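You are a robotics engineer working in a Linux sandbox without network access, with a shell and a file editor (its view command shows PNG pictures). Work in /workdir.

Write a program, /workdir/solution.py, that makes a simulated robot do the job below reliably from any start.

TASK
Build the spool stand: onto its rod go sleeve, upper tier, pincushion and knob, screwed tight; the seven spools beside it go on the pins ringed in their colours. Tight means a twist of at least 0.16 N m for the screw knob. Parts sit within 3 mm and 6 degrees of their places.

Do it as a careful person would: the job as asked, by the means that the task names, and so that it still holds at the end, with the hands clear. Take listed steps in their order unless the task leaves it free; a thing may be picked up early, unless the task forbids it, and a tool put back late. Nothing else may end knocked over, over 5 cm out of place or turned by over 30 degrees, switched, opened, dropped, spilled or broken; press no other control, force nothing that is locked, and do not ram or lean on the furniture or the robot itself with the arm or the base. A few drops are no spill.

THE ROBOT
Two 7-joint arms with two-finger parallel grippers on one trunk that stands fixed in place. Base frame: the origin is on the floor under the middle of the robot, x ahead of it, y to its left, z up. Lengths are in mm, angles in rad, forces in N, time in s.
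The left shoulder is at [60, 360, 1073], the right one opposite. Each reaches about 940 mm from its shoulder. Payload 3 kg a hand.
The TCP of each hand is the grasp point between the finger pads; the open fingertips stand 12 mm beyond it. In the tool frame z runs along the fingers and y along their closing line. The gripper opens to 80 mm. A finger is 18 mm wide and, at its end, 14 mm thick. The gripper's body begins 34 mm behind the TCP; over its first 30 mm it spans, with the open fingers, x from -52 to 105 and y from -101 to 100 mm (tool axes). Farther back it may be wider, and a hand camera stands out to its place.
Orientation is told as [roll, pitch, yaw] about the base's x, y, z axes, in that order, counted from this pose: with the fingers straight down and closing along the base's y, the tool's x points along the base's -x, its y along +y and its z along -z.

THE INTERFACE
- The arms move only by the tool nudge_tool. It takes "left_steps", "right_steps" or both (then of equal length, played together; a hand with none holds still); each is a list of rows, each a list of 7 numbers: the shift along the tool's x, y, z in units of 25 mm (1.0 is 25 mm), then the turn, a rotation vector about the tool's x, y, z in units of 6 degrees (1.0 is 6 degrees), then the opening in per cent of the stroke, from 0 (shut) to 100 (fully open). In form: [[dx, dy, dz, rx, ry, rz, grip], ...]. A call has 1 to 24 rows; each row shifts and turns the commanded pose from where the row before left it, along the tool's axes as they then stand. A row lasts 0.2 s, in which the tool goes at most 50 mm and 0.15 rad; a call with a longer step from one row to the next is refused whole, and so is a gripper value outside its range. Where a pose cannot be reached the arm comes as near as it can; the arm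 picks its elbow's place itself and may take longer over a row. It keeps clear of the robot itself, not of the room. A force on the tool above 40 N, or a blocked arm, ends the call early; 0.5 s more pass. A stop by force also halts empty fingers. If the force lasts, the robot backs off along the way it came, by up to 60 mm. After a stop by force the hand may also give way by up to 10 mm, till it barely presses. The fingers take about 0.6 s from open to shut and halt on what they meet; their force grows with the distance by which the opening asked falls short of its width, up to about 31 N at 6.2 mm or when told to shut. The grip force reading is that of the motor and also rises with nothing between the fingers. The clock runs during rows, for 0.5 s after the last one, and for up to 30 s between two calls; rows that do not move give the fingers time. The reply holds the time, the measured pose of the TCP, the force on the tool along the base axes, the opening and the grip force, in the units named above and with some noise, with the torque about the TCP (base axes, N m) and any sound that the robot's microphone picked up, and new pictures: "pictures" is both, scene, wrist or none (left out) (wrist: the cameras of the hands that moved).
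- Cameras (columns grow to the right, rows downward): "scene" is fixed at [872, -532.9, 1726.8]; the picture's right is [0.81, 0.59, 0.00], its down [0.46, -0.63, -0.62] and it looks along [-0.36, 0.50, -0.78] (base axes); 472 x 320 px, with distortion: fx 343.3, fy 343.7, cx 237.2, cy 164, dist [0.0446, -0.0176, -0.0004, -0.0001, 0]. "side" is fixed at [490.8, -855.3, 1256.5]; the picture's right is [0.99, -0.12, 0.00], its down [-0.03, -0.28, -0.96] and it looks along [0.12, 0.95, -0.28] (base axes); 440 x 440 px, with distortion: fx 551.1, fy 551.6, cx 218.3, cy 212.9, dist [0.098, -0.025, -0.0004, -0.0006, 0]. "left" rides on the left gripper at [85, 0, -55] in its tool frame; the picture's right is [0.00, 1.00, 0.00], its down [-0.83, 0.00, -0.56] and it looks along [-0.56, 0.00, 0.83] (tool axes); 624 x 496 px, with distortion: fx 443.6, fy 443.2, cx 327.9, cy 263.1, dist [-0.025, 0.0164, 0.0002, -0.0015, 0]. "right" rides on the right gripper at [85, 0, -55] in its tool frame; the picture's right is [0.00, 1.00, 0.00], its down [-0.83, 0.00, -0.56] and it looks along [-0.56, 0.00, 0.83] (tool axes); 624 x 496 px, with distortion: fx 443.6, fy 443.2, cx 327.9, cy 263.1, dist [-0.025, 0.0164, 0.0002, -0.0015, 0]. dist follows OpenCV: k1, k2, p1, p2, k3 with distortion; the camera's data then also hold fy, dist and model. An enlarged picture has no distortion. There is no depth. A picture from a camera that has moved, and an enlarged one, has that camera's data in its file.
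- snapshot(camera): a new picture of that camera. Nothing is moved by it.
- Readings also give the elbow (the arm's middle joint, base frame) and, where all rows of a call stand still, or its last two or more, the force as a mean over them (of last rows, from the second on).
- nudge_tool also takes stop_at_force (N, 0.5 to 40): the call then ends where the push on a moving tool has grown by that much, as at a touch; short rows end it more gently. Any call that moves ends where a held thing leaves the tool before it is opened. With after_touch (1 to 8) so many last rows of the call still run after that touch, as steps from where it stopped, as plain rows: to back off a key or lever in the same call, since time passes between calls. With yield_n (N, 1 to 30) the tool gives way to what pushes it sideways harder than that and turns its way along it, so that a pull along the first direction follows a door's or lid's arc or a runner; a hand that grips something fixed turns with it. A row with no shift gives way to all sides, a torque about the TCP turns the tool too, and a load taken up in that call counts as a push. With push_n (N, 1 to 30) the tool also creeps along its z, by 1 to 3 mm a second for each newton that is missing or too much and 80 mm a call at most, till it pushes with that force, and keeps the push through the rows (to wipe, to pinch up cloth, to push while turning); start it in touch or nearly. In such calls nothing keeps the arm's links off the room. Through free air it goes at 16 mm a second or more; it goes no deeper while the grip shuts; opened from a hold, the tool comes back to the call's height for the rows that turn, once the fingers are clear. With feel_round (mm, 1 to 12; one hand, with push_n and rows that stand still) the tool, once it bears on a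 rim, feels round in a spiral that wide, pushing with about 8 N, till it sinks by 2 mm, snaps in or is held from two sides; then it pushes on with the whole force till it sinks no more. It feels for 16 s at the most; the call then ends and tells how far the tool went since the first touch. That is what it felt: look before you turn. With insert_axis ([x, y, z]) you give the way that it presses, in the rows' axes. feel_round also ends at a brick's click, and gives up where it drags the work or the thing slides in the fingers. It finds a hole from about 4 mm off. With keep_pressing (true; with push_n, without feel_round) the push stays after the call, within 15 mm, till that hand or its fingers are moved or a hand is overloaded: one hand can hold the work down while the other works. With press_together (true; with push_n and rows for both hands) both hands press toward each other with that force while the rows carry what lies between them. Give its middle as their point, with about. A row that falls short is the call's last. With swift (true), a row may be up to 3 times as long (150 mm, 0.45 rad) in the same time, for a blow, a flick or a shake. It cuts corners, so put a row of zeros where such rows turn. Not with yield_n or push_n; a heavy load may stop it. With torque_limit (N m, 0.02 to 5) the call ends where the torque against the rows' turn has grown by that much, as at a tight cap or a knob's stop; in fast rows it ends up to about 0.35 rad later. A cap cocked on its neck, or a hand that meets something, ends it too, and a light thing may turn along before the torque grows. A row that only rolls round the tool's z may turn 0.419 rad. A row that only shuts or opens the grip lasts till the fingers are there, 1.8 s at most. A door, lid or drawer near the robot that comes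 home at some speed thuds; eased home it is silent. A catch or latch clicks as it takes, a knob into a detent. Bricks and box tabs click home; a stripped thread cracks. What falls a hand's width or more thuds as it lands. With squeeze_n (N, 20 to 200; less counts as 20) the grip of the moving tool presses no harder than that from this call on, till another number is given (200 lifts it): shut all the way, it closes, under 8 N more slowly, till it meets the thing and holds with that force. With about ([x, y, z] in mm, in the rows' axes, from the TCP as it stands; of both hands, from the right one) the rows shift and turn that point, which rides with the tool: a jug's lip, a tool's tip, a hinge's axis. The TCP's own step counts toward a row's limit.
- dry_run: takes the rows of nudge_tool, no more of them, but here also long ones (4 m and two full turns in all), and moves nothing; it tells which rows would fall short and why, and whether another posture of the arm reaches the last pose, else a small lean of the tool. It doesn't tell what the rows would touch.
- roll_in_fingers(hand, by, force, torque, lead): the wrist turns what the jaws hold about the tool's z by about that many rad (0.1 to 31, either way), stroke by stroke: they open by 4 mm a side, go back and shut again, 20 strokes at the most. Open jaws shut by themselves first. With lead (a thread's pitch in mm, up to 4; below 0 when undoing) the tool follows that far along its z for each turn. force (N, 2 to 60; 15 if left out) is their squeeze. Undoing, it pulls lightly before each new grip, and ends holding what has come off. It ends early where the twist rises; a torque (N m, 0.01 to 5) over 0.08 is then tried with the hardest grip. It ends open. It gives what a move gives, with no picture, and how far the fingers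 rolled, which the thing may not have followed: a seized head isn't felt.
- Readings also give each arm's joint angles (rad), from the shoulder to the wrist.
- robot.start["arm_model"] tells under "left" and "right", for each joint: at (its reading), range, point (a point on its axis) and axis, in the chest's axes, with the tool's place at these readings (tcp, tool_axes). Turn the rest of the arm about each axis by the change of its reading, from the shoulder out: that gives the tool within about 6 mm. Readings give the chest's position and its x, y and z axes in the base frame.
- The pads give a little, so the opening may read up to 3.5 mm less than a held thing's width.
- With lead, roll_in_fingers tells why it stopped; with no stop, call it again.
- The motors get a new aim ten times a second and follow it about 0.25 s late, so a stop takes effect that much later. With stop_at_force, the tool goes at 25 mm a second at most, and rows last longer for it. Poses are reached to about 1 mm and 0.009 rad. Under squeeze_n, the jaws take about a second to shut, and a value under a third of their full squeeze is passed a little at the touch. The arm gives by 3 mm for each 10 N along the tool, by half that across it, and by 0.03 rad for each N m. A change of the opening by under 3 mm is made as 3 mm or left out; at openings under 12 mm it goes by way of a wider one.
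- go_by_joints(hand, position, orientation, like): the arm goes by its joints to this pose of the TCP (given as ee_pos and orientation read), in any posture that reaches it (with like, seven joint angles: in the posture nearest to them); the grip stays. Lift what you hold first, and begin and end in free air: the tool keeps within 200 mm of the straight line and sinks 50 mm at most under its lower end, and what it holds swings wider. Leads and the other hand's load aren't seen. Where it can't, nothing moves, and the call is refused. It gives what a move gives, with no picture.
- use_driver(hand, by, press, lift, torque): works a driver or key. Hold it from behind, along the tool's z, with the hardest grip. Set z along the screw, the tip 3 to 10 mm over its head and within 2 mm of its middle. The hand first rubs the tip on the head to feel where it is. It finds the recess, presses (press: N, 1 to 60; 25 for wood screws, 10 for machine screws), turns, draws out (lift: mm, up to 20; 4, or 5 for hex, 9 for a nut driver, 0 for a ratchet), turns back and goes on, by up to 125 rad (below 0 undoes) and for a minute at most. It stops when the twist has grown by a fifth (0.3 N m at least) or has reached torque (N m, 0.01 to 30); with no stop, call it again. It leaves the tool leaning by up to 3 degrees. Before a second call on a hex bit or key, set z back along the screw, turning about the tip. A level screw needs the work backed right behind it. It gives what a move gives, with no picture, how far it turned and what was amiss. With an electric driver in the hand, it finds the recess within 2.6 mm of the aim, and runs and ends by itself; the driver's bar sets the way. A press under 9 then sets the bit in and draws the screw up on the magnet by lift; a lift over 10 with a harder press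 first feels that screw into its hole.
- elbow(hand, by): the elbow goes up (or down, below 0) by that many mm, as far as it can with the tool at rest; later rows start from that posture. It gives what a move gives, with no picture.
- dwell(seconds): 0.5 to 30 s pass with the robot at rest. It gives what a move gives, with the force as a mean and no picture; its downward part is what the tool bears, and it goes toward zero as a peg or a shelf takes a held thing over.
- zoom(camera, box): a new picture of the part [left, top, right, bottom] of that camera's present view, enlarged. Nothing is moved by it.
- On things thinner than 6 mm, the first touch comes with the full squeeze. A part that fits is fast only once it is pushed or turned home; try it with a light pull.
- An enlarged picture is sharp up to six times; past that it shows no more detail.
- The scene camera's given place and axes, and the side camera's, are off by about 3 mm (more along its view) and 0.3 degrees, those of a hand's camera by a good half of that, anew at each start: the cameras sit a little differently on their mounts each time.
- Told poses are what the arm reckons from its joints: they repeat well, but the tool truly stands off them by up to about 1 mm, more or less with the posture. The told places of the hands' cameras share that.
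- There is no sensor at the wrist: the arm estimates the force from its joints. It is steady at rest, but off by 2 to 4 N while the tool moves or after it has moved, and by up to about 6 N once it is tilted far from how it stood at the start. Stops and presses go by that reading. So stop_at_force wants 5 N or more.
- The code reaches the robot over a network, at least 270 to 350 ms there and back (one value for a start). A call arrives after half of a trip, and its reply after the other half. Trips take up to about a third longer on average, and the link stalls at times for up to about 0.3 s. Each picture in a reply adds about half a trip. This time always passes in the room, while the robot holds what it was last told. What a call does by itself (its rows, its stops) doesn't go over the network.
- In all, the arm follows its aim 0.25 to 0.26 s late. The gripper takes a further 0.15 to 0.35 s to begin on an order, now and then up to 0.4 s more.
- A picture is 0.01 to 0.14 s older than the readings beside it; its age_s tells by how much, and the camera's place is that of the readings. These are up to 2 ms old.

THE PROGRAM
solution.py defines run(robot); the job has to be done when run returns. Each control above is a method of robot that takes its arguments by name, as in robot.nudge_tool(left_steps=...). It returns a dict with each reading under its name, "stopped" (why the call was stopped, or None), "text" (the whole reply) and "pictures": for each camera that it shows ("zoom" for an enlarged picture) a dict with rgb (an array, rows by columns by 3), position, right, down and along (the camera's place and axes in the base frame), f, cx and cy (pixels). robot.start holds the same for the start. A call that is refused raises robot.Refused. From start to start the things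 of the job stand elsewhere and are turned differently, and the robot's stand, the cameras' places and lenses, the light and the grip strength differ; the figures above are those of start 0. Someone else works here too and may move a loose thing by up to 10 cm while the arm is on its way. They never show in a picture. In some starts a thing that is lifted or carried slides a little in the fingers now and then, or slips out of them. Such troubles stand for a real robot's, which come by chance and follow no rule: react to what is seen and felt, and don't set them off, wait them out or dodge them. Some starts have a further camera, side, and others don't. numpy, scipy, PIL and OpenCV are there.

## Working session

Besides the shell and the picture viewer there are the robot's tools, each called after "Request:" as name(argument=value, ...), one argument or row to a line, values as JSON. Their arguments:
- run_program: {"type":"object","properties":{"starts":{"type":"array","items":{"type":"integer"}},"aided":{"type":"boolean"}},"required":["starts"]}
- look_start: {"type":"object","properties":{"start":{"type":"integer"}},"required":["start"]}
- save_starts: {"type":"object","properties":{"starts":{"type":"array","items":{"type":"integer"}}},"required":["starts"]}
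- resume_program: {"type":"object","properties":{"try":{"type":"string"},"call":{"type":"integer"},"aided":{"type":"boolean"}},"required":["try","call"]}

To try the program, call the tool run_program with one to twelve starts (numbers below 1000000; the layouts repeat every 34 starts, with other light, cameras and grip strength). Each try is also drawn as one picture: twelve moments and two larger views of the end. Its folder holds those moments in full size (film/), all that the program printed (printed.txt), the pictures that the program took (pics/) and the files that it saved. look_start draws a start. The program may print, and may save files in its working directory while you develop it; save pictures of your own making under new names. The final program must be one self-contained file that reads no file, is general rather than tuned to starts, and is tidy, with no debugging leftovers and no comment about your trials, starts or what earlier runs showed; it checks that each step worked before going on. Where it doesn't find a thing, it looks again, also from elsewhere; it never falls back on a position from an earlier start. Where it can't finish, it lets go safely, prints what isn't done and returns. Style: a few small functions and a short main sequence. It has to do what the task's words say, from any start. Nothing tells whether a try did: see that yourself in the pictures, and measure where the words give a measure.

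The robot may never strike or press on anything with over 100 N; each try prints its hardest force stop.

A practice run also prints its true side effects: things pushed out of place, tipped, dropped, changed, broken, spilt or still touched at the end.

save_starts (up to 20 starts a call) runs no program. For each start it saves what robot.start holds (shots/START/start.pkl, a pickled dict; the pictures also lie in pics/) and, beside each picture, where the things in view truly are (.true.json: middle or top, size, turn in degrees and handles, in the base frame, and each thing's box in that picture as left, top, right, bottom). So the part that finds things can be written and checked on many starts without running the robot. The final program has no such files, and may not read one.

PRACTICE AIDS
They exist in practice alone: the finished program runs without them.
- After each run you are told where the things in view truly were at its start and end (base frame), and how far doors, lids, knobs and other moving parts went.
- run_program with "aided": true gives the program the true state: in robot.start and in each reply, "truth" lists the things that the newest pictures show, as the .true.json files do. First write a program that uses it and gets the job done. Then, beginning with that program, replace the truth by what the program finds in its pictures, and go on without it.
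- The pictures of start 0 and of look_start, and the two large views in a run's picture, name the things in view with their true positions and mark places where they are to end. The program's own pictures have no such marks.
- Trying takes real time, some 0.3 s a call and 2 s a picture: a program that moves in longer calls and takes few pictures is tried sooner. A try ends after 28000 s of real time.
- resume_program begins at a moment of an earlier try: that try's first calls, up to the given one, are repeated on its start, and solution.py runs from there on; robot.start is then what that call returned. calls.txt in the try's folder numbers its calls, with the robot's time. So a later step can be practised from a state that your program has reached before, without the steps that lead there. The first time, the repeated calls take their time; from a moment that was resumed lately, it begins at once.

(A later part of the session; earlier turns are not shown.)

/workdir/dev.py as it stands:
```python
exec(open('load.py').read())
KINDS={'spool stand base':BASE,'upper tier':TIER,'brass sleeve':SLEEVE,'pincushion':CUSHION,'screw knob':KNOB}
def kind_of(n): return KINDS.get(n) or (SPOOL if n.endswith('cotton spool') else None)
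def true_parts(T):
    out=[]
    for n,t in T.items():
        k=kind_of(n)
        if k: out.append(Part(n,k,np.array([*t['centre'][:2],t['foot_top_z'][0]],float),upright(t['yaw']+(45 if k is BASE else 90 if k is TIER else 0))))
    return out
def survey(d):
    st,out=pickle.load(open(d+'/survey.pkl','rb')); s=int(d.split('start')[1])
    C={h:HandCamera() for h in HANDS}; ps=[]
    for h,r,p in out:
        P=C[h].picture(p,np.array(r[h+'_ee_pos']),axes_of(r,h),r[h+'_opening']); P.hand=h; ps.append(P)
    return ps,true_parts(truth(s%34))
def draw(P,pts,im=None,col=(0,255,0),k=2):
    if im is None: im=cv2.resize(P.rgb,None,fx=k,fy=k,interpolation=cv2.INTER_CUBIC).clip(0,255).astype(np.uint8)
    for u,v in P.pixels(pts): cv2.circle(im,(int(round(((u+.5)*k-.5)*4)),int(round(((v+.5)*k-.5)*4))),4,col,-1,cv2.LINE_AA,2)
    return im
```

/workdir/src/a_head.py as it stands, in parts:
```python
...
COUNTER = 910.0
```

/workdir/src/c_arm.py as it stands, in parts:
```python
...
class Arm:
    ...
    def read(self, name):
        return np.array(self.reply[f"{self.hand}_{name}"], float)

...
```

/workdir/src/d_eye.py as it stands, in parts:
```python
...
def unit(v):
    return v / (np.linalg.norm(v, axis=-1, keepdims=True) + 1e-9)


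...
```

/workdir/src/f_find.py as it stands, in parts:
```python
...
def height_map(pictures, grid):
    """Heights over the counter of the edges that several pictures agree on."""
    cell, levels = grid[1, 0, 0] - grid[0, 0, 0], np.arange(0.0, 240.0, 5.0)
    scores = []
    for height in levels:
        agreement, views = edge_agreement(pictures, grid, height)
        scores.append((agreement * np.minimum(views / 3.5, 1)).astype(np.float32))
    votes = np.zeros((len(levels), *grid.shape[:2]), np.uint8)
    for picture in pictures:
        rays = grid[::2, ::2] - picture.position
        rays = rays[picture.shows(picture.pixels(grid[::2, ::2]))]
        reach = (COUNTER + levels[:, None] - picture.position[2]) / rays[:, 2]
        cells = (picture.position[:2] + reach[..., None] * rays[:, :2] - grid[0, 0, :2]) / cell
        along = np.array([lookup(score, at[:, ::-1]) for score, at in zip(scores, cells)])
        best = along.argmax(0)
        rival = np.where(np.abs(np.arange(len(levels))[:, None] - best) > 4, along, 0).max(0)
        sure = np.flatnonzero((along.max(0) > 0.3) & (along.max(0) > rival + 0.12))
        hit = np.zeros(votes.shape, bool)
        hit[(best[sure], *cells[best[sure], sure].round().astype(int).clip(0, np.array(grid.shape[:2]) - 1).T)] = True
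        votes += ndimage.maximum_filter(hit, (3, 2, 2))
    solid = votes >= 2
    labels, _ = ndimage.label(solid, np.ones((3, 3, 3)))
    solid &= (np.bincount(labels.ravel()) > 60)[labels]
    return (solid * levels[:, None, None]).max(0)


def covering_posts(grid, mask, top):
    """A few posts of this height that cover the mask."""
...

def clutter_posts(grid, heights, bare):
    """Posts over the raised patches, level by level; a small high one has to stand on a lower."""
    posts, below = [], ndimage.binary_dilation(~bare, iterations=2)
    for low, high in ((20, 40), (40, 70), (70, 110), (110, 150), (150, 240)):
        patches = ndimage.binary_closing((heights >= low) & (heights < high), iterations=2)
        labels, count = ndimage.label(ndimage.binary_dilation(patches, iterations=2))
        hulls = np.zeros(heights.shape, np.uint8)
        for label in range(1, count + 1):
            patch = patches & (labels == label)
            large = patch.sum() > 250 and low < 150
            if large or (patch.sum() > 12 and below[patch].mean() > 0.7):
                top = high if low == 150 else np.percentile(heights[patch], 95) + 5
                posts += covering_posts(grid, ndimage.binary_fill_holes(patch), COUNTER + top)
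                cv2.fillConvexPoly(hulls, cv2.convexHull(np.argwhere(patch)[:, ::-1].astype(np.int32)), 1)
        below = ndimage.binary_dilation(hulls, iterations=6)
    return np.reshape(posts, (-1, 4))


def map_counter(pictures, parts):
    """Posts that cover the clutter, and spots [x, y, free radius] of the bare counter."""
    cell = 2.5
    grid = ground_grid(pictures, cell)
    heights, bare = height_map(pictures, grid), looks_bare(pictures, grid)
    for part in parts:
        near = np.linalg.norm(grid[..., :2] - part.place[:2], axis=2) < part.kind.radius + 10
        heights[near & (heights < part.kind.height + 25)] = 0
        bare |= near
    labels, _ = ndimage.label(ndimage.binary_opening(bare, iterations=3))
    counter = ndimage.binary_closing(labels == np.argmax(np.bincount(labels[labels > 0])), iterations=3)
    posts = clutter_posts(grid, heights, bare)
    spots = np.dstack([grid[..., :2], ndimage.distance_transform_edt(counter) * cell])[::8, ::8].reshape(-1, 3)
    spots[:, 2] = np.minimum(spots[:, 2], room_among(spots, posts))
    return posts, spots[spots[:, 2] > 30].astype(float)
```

View /workdir/v/a.png

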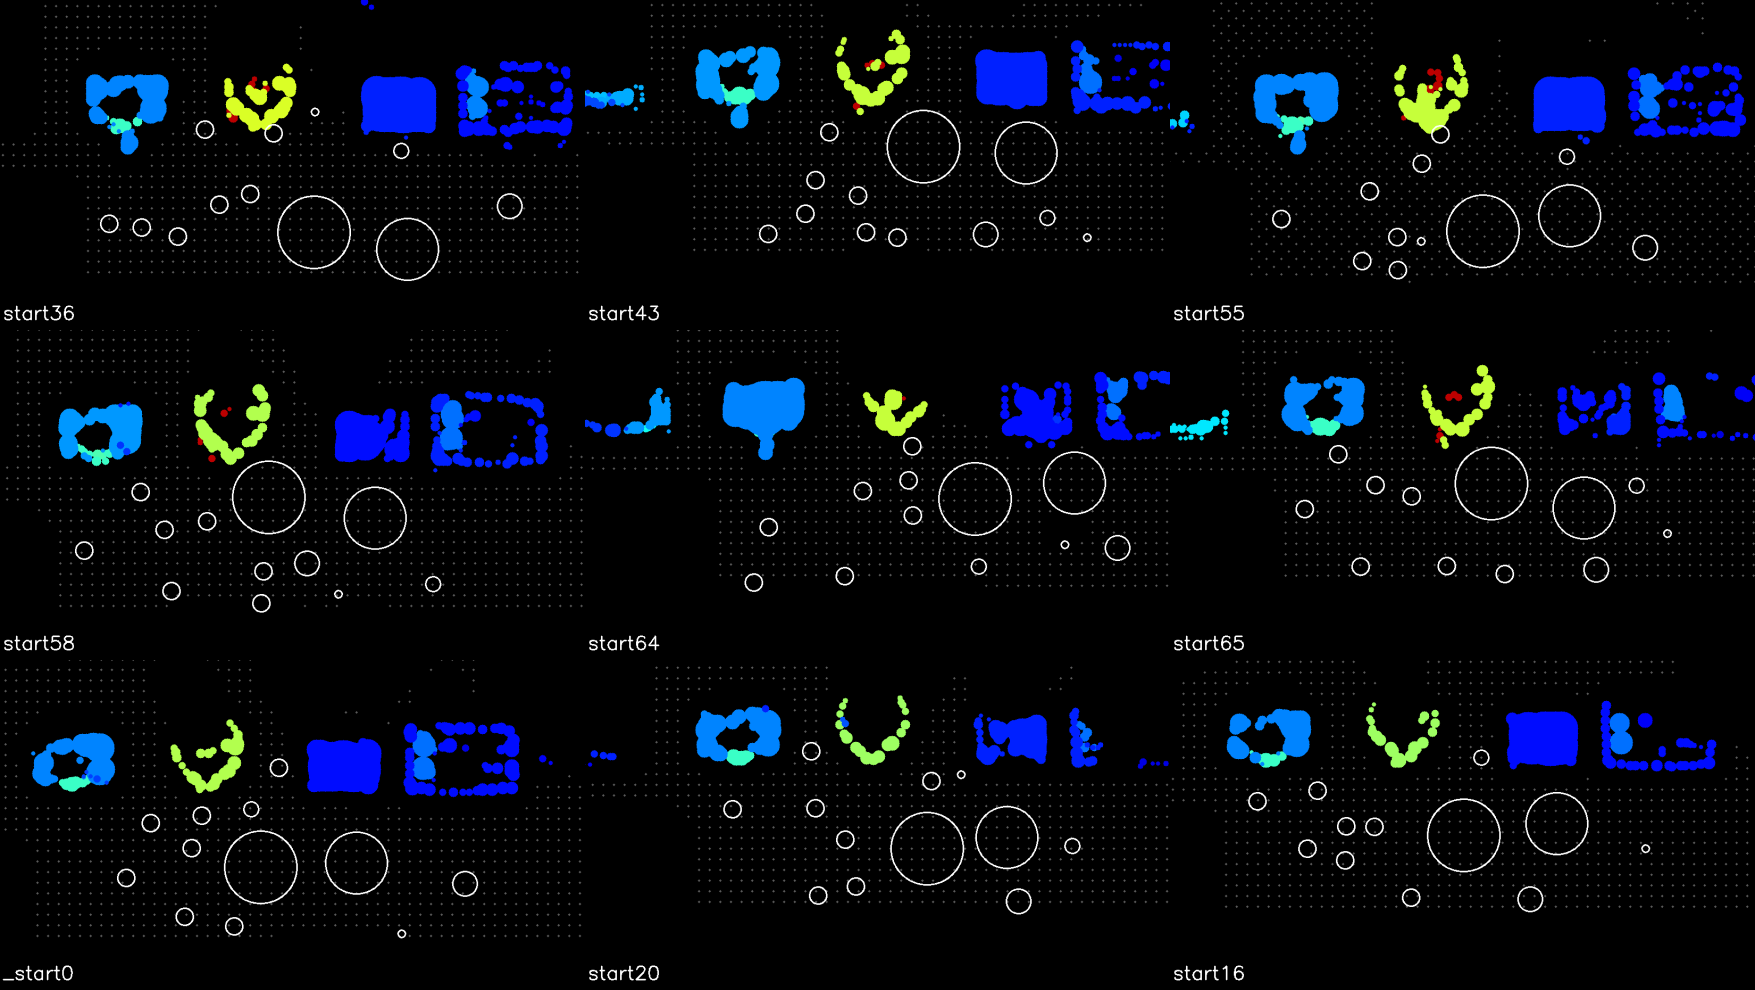

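```bash
cd /workdir; python - <<'E'
s=open('src/f_find.py').read()
a=s.index('def clutter_posts'); b=s.index('def map_counter')
s=s[:a]+'''def clutter_posts(grid, heights, bare):
    """Posts over the raised patches. A small patch counts only beside something on the counter."""
    posts, beside = [], ndimage.distance_transform_edt(bare)
    for low, high, cells in ((20, 40, 2), (40, 70, 18), (70, 110, 8), (110, 160, 0)):
        patches = ndimage.binary_closing((heights >= low) & (heights < high), iterations=2)
        labels, count = ndimage.label(ndimage.binary_dilation(patches, iterations=3))
        for patch in (patches & (labels == label) for label in range(1, count + 1)):
            if patch.sum() > 150 or (patch.sum() > 12 and np.median(beside[patch]) < cells):
                top = COUNTER + np.percentile(heights[patch], 90) + 5
                posts += covering_posts(grid, ndimage.binary_fill_holes(patch), top)
    posts = np.reshape(posts, (-1, 4))
    # The top of a tall thing lies outside the pictures: behind its rim, take it to be taller.
    unseen = posts[posts[:, 3] > COUNTER + 112]
    unseen[:, :2] += 42 * unit(unseen[:, :2])
    unseen[:, 3] = COUNTER + 225
    return np.vstack([posts, unseen])


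'''+s[b:]
s=s.replace("np.arange(0.0, 240.0, 5.0)","np.arange(0.0, 160.0, 5.0)")
s=s.replace('''    posts = clutter_posts(grid, heights, bare)
''','''    inland = ndimage.binary_erosion(ndimage.binary_closing(np.pad(counter, 60), np.ones((1, 1)) > 0), iterations=1)[60:-60, 60:-60]
    posts = clutter_posts(grid, heights, bare)
''') if 0 else s
s=s.replace('''    posts = clutter_posts(grid, heights, bare)
''','''    outline_cells = cv2.convexHull(np.argwhere(counter)[:, ::-1].astype(np.int32))
    inland = ndimage.binary_erosion(cv2.fillConvexPoly(np.zeros(bare.shape, np.uint8), outline_cells, 1), iterations=8)
    posts = clutter_posts(grid, heights * inland, bare | ~inland)
''')
open('src/f_find.py','w').write(s)
E
time python t1.py runs/011_* runs/010_start{0,20,16,14,29,7} | cut -c1-60 | tr '\n' '|'
```

```text
start36 set() err 2.9 [] 300 7.5 5.6|start43 set() err 2.2 [] 249 6.9 4.4|start55 set() err 2.3 [] 282 7.8 5.6|start58 set() err 1.4 [] 253 6.8 4.9|start64 set() err 1.8 [] 245 7.8 5.2|start65 set() err 0.8 [] 311 6.9 4.7|_start0 set() err 1.3 [] 187 4.9 3.0|start20 set() err 2.1 [] 171 5.6 4.2|start16 set() err 1.8 [] 133 5.5 4.1|start14 set() err 2.1 [] 142 5.8 3.6|start29 set() err 3.0 [] 154 5.6 3.9|_start7 set() err 2.2 [] 166 5.8 4.6|
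real	2m23.009s
user	2m33.820s
sys	0m6.578s
```

View /workdir/v/a.png

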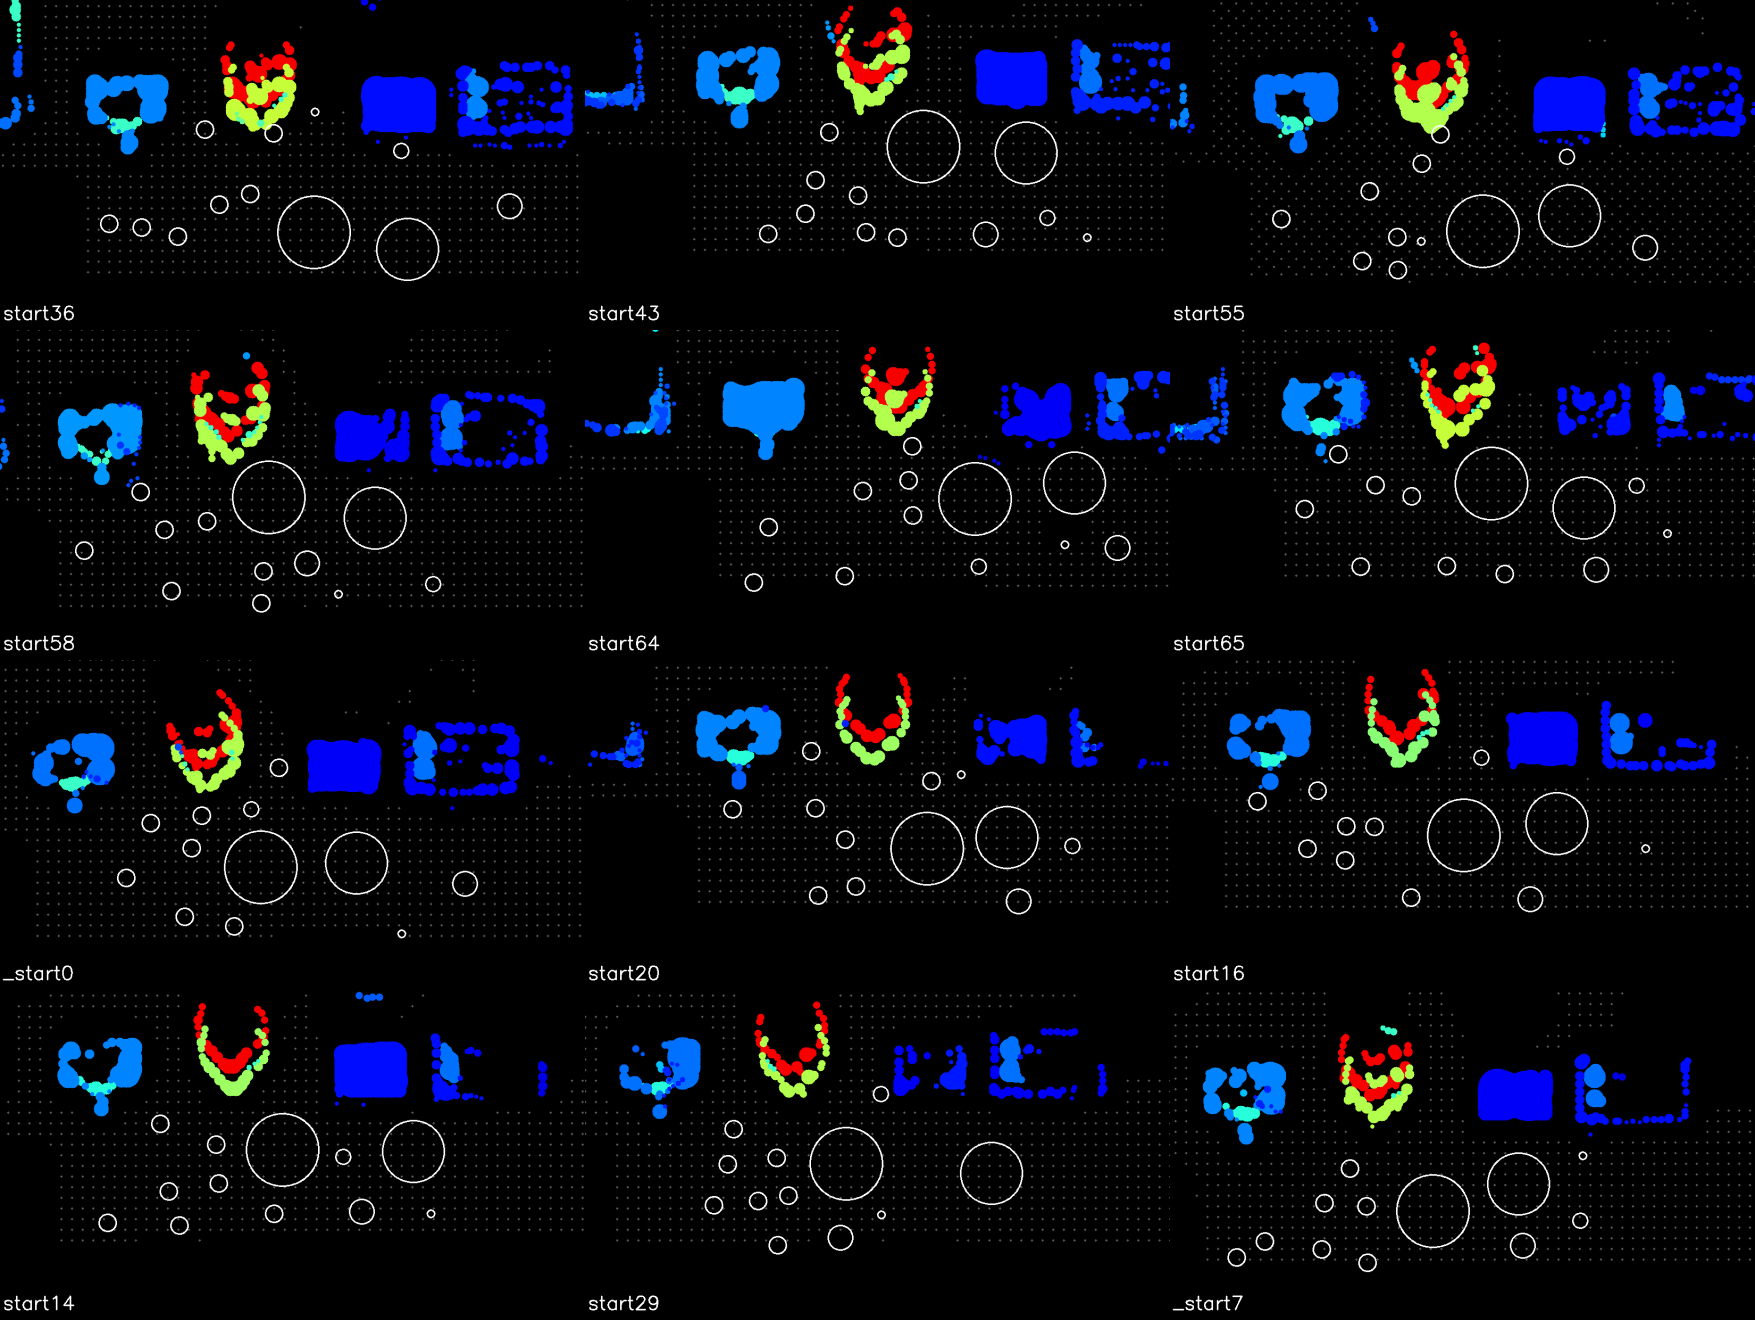

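```bash
cd /workdir && ls -la . src && cat src/a_head.py src/b_kin.py src/c_arm.py
```

```text
.:
total 112
drwxr-xr-x  8 agent agent  4096 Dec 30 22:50 .
drwxr-xr-x 22 root  root   4096 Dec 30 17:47 ..
-rw-r--r--  1 agent agent   396 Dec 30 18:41 common.py
-rw-r--r--  1 agent agent  1073 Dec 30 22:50 dev.py
-rw-r--r--  1 agent agent   804 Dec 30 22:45 e1.py
-rw-r--r--  1 agent agent  2178 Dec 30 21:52 feas.py
-rw-r--r--  1 agent agent  2404 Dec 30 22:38 fing.py
-rw-r--r--  1 agent agent   534 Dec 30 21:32 geo.py
-rw-r--r--  1 agent agent  4173 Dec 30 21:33 lib.py
-rw-r--r--  1 agent agent   278 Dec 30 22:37 load.py
-rwxr-xr-x  1 agent agent    60 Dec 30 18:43 mk.sh
-rw-r--r--  1 agent agent   497 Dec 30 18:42 mont.py
drwxr-xr-x  2 agent agent  4096 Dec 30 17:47 pics
drwxr-xr-x 32 agent agent  4096 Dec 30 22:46 runs
drwxr-xr-x 42 agent agent  4096 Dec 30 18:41 shots
-rw-r--r--  1 agent agent 12627 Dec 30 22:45 solution.py
drwxr-xr-x  2 agent agent  4096 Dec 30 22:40 src
drwxr-xr-x  3 agent agent  4096 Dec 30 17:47 start0
-rw-r--r--  1 agent agent   216 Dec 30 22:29 sv.py
-rw-r--r--  1 agent agent  1636 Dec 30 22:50 t1.py
-rw-r--r--  1 agent agent   972 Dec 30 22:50 t2.py
-rw-r--r--  1 agent agent   758 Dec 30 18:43 tile.py
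drwxr-xr-x  2 agent agent  4096 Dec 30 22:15 v

src:
total 56
drwxr-xr-x 2 agent agent  4096 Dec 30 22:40 .
drwxr-xr-x 8 agent agent  4096 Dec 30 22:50 ..
-rw-r--r-- 1 agent agent   684 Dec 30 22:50 a_head.py
-rw-r--r-- 1 agent agent  8047 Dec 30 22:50 b_kin.py
-rw-r--r-- 1 agent agent  3808 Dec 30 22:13 c_arm.py
-rw-r--r-- 1 agent agent  8794 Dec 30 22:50 d_eye.py
-rw-r--r-- 1 agent agent  6900 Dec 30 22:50 e_parts.py
-rw-r--r-- 1 agent agent 11007 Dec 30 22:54 f_find.py
"""Builds the spool stand.

Both hand cameras survey the counter. Each part is then moved by a grip that is planned
against a model of the arm and of everything seen, lined up by eye, lowered under a
force guard and checked in its seat. Lengths are in mm, angles in degrees unless noted.
"""
from dataclasses import dataclass, field
from functools import cached_property
from itertools import permutations, product

import cv2
import numpy as np
from scipy import ndimage
from scipy.optimize import linear_sum_assignment
from scipy.spatial.transform import Rotation

UP = np.array([0.0, 0.0, 1.0])
POINTING_DOWN = np.diag([-1.0, 1.0, -1.0])
HANDS = ("left", "right")

COUNTER = 910.0

# ---------------------------------------------------------------- poses and kinematics
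# A pose is [x, y, z, yaw, tilt]. The closing line stays level; the tilt swings the
# fingers away from the camera's side (above 0) or toward it (below 0).

def heading(yaw):
    """Level unit vectors at these bearings."""
    a = np.radians(yaw)
    return np.stack([np.cos(a), np.sin(a), np.zeros_like(a)], -1)


def bearing(v):
    return np.degrees(np.arctan2(v[..., 1], v[..., 0]))


def wrap(angle):
    return (angle + 180.0) % 360.0 - 180.0


def tool_axes(poses):
    """Rotation matrices of the tool at these poses."""
    poses = np.asarray(poses, float)
    ahead, tilt = heading(poses[..., 3]), np.radians(poses[..., 4:5])
    sin, cos = np.sin(tilt), np.cos(tilt)
    return np.stack([-cos * ahead - sin * UP, np.cross(UP, ahead), sin * ahead - cos * UP], -1)


def steps_between(a, b, stride, turn):
    gap = np.abs(np.asarray(b) - a)
    return int(max(1, np.ceil(np.max(np.linalg.norm(gap[..., :3], axis=-1)) / stride),
                   np.ceil(np.max(np.linalg.norm(gap[..., 3:], axis=-1)) / turn)))


class Kinematics:
    """One arm's joint chain; every method works on a batch of postures."""

    def __init__(self, model, chest):
        self.at = np.array(model["at"])
        self.low, self.high = np.array(model["range"]).T
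        self.points = np.array(model["point"]) + chest
        self.axes = np.array(model["axis"]) / np.linalg.norm(model["axis"], axis=1)[:, None]
        self.tcp = np.array(model["tcp"]) + chest
        self.tool = np.array(model["tool_axes"]).T
        self.shoulder = self.points[0]

    def forward(self, q):
        """TCP, tool axes, joint points and joint axes."""
        turn, shift = np.tile(np.eye(3), (len(q), 1, 1)), np.zeros((len(q), 3))
        points, axes = [], []
        for point, axis, angle in zip(self.points, self.axes, (q - self.at).T):
            points.append(turn @ point + shift)
            axes.append(turn @ axis)
            skew, angle = np.cross(np.eye(3), axis), angle[:, None, None]
            turn = turn @ (np.eye(3) + np.sin(angle) * skew + (1 - np.cos(angle)) * (skew @ skew))
            shift = points[-1] - turn @ point
        return turn @ self.tcp + shift, turn @ self.tool, np.stack(points, 1), np.stack(axes, 1)

    def track(self, q, poses, rounds=2):
        """Postures at the poses by least joint motion, as the arm moves, and the miss in mm."""
        goal = tool_axes(poses)
        for left in range(rounds, -1, -1):
            tcp, tool, points, axes = self.forward(q)
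            error = np.concatenate([(poses[:, :3] - tcp) / 1000,
                                    0.5 * np.cross(tool, goal, axis=1).sum(2)], 1)
            if not left:
                return q, 1000 * np.linalg.norm(error * [1, 1, 1, 0.2, 0.2, 0.2], axis=1)
            jacobian = np.concatenate([np.cross(axes, (tcp[:, None] - points) / 1000), axes], 2)
            gram = jacobian.transpose(0, 2, 1) @ jacobian + 2e-5 * np.eye(6)
            step = (jacobian @ np.linalg.solve(gram, error[..., None]))[..., 0]
            q = q + step * np.minimum(1, 0.35 / (np.abs(step).max(1, keepdims=True) + 1e-9))

    def follow(self, q, start, end, stride=45.0, turn=14.0):
        """Yields pose, posture and ease (below 0: out of reach) along straight moves."""
        count = steps_between(start, end, stride, turn)
        for i in range(1, count + 1):
            poses = start + (end - start) * i / count
            q, miss = self.track(q, poses, 4 if i == count else 2)
            yield poses, q, np.where(miss < (1 if i == count else 12), self.ease(q), -1.0)

    def ease(self, q):
        """Radians to spare before a joint limit or a stretched elbow."""
        spare = np.minimum(q - self.low, self.high - q).min(1) - 0.06
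        return np.minimum(spare, q[:, 3] - 0.6)

    def spheres(self, q):
        """Centres and radii of balls that cover the wrist and forearm."""
        tcp, tool, points, axes = self.forward(q)
        wrist, across, back = points[:, 4], axes[:, 5], -tool[:, :, 2]
        forearm = axes[:, 4] * np.sign(np.sum(axes[:, 4] * (points[:, 3] - wrist), 1))[:, None]
        balls = [(tcp + back * d, 47) for d in (165, 205, 235)]
        balls += [(wrist + forearm * d, 58) for d in (0, 70, 150, 230, 310, 384)]
        balls += [(wrist + forearm * d + across * s, 52) for d in (0, 80, 160) for s in (-20, 75)]
        return np.stack([c for c, _ in balls], 1), np.array([r for _, r in balls], float)


# ---------------------------------------------------------------- clearance

def outline(corners, y_from, y_to, spacing=4.0):
    """Bars [x, z, y_from, y_to] along the tool's y that trace a line in its x-z plane."""
    bars = []
    for a, b in zip(corners[:-1], corners[1:]):
        count = int(np.ceil(np.hypot(b[0] - a[0], b[1] - a[1]) / spacing))
        bars += [[x, z, y_from, y_to] for x, z in np.linspace(a, b, count, endpoint=False)]
    return bars + [[*corners[-1], y_from, y_to]]


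HAND_BODY = np.array(
    outline([(-31, -107), (-25, -70), (-19, -34), (19, -34), (25, -70), (31, -107)], -102, 102, 6)
    + outline([(-52, -82), (-52, -45), (-22, -45)], -17, 17, 5)
    + outline([(87, -82), (109, -70), (95, -48), (74, -62), (87, -82)], -13, 13, 7)
    + outline([(78, -70), (28, -87)], -6, 6, 6)
    + outline([(-44, -150), (-44, -108)], -20, 20, 14) + outline([(44, -150), (44, -108)], -20, 20, 14)
    + outline([(-33, -145), (-33, -108), (33, -108), (33, -145)], -92, 100, 22))


def finger_bars(opening):
    half = opening / 2
    tip, root = [(-9, -9), (-9, 12), (9, 12), (9, -9)], [(-10, -34), (-10, -16), (10, -16), (10, -34)]
    return np.array(outline(tip, half, half + 15, 7) + outline(tip, -half - 15, -half, 7)
                    + outline(root, half + 6, half + 26, 10) + outline(root, -half - 26, -half - 6, 10))


def gap(beside, above):
    """Distance to a post from the level gap to its side and the height over its top."""
    return np.where((beside > 0) & (above > 0), np.hypot(beside, above), np.maximum(beside, above))


def room_among(points, posts):
    """Level distance from each point to the nearest of the posts [x, y, radius, top]."""
    return (np.linalg.norm(points[:, None, :2] - posts[:, :2], axis=2) - posts[:, 2]).min(1, initial=999)


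def bars_clearance(bars, poses, posts, enough=15.0):
    """Least distance from the bars, at each pose, to the posts, up to `enough`."""
    poses, posts = poses.astype(np.float32), posts.astype(np.float32)
    x, z, y_from, y_to = bars.astype(np.float32).T
    tilt, yaw = np.radians(poses[:, 4:5]), np.radians(poses[:, 3:4])
    ahead = z * np.sin(tilt) - x * np.cos(tilt)
    height = poses[:, 2:3] - z * np.cos(tilt) - x * np.sin(tilt)
    dx, dy = posts[:, 0] - poses[:, 0:1], posts[:, 1] - poses[:, 1:2]
    forward, side = dx * np.cos(yaw) + dy * np.sin(yaw), dy * np.cos(yaw) - dx * np.sin(yaw)
    slack = posts[:, 2] + enough
    at, post = np.nonzero((np.abs(side) < y_to.max() + slack) & (posts[:, 3] > height.min(1, keepdims=True) - enough)
                          & (forward > ahead.min(1, keepdims=True) - slack)
                          & (forward < ahead.max(1, keepdims=True) + slack))
    least = np.full(len(poses), enough)
    for first in range(0, len(at), 2000):
        i, j = at[first:first + 2000], post[first:first + 2000]
        aside = side[i, j][:, None]
        beside = np.hypot(ahead[i] - forward[i, j][:, None], aside - np.clip(aside, y_from, y_to)) - posts[j, 2:3]
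        np.minimum.at(least, i, gap(beside, height[i] - posts[j, 3:4]).min(1))
    return least


def balls_clearance(centres, radii, posts):
    """Least distance from each set of balls to the posts and the counter."""
    posts = posts[posts[:, 3] > (centres[..., 2] - radii).min() - 15]
    beside = np.linalg.norm(centres[:, :, None, :2] - posts[:, :2], axis=3) - posts[:, 2]
    gaps = gap(beside, centres[:, :, None, 2] - posts[:, 3]).min(2, initial=999)
    return (np.minimum(gaps, centres[..., 2] - COUNTER) - radii).min(1)

# ---------------------------------------------------------------- driving the arms

class Setback(Exception):
    """A step did not work; the scene has to be looked at again."""


class Arm:
    """Moves one arm and keeps track of the pose that it has been told to hold."""

    def __init__(self, robot, hand):
        self.robot, self.hand, self.reply = robot, hand, robot.start
        self.kin = Kinematics(robot.start["arm_model"][hand], np.array(robot.start["chest position"]))
        self.rest_posture = np.array([0.0, -0.45, 0.0, 2.0, 0.0, 1.59, 0.0])
        self.rest = np.array([*self.kin.forward(self.rest_posture[None])[0][0], 0.0, 0.0])
        self.opening, self.lens_shift, self.load = 80.0, np.zeros(3), None
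        self.aim = np.zeros(5)
        self.adopt_pose()

    def read(self, name):
        return np.array(self.reply[f"{self.hand}_{name}"], float)

    def axes(self):
        return Rotation.from_euler("xyz", self.read("orientation")).as_matrix() @ POINTING_DOWN

    def adopt_pose(self, turned=0.0):
        """Takes the measured pose as the one told, after the arm has moved by itself."""
        self.aim_axes = axes = self.axes()
        yaw = self.aim[3] + turned
        yaw += wrap(bearing(axes[:, 1]) - 90 - yaw)
        tilt = np.degrees(np.arctan2(axes[:, 2] @ heading(yaw), -axes[2, 2]))
        self.aim = np.array([*self.read("ee_pos"), yaw, tilt])

    def nudge(self, rows, **options):
        grip = float(np.clip(self.opening / 0.8, 0, 100))
        steps = [[*map(float, row), grip] for row in rows]
        self.reply = self.robot.nudge_tool(**{f"{self.hand}_steps": steps}, **options)
        return self.reply["stopped"]

    def rows_to(self, poses):
        rows, place, axes = [], self.aim[:3], self.aim_axes
        for pose, next_axes in zip(poses, tool_axes(poses)):
            turn = Rotation.from_matrix(axes.T @ next_axes).as_rotvec(degrees=True)
            rows.append([*(axes.T @ (pose[:3] - place) / 25), *(turn / 6)])
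            place, axes = pose[:3], next_axes
        return rows

    def move(self, *waypoints, stride=35.0, **options):
        """Goes straight from waypoint to waypoint; returns why it was stopped, or None."""
        poses, last = [], self.aim
        for point in np.array(waypoints, float):
            if not np.allclose(point, last) or len(waypoints) == 1:
                poses += list(np.linspace(last, point, steps_between(last, point, stride, 7.0) + 1)[1:])
            last = point
        for first in range(0, len(poses), 24):
            leg, start = np.array(poses[first:first + 24]), self.aim
            stopped = self.nudge(self.rows_to(leg), **options)
            self.aim, self.aim_axes = leg[-1], tool_axes(leg[-1])
            if stopped and "row's line" in stopped:
                way = leg[-1] - start
                self.aim = start + way * ((self.read("ee_pos") - start[:3]) @ way[:3]) / (way[:3] @ way[:3])
            elif stopped or np.linalg.norm(self.read("ee_pos") - self.aim[:3]) > 6:
                self.aim = min(leg, key=lambda pose: np.linalg.norm(pose[:3] - self.read("ee_pos")))
                self.adopt_pose()
                raise Setback(f"the {self.hand} arm was held up on its way")
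            if stopped:
                return stopped
        return None

    def shift(self, by, **options):
        return self.move(self.aim + [*by, 0, 0], **options)

    def set_opening(self, opening):
        self.opening = opening
        self.nudge([np.zeros(6)])

    def take_rest_posture(self):
        self.reply = self.robot.go_by_joints(hand=self.hand, position=self.rest[:3].tolist(),
                                             orientation=[0.0, 0.0, 0.0], like=self.rest_posture.tolist())
        self.aim, self.aim_axes = self.rest.copy(), tool_axes(self.rest)
```

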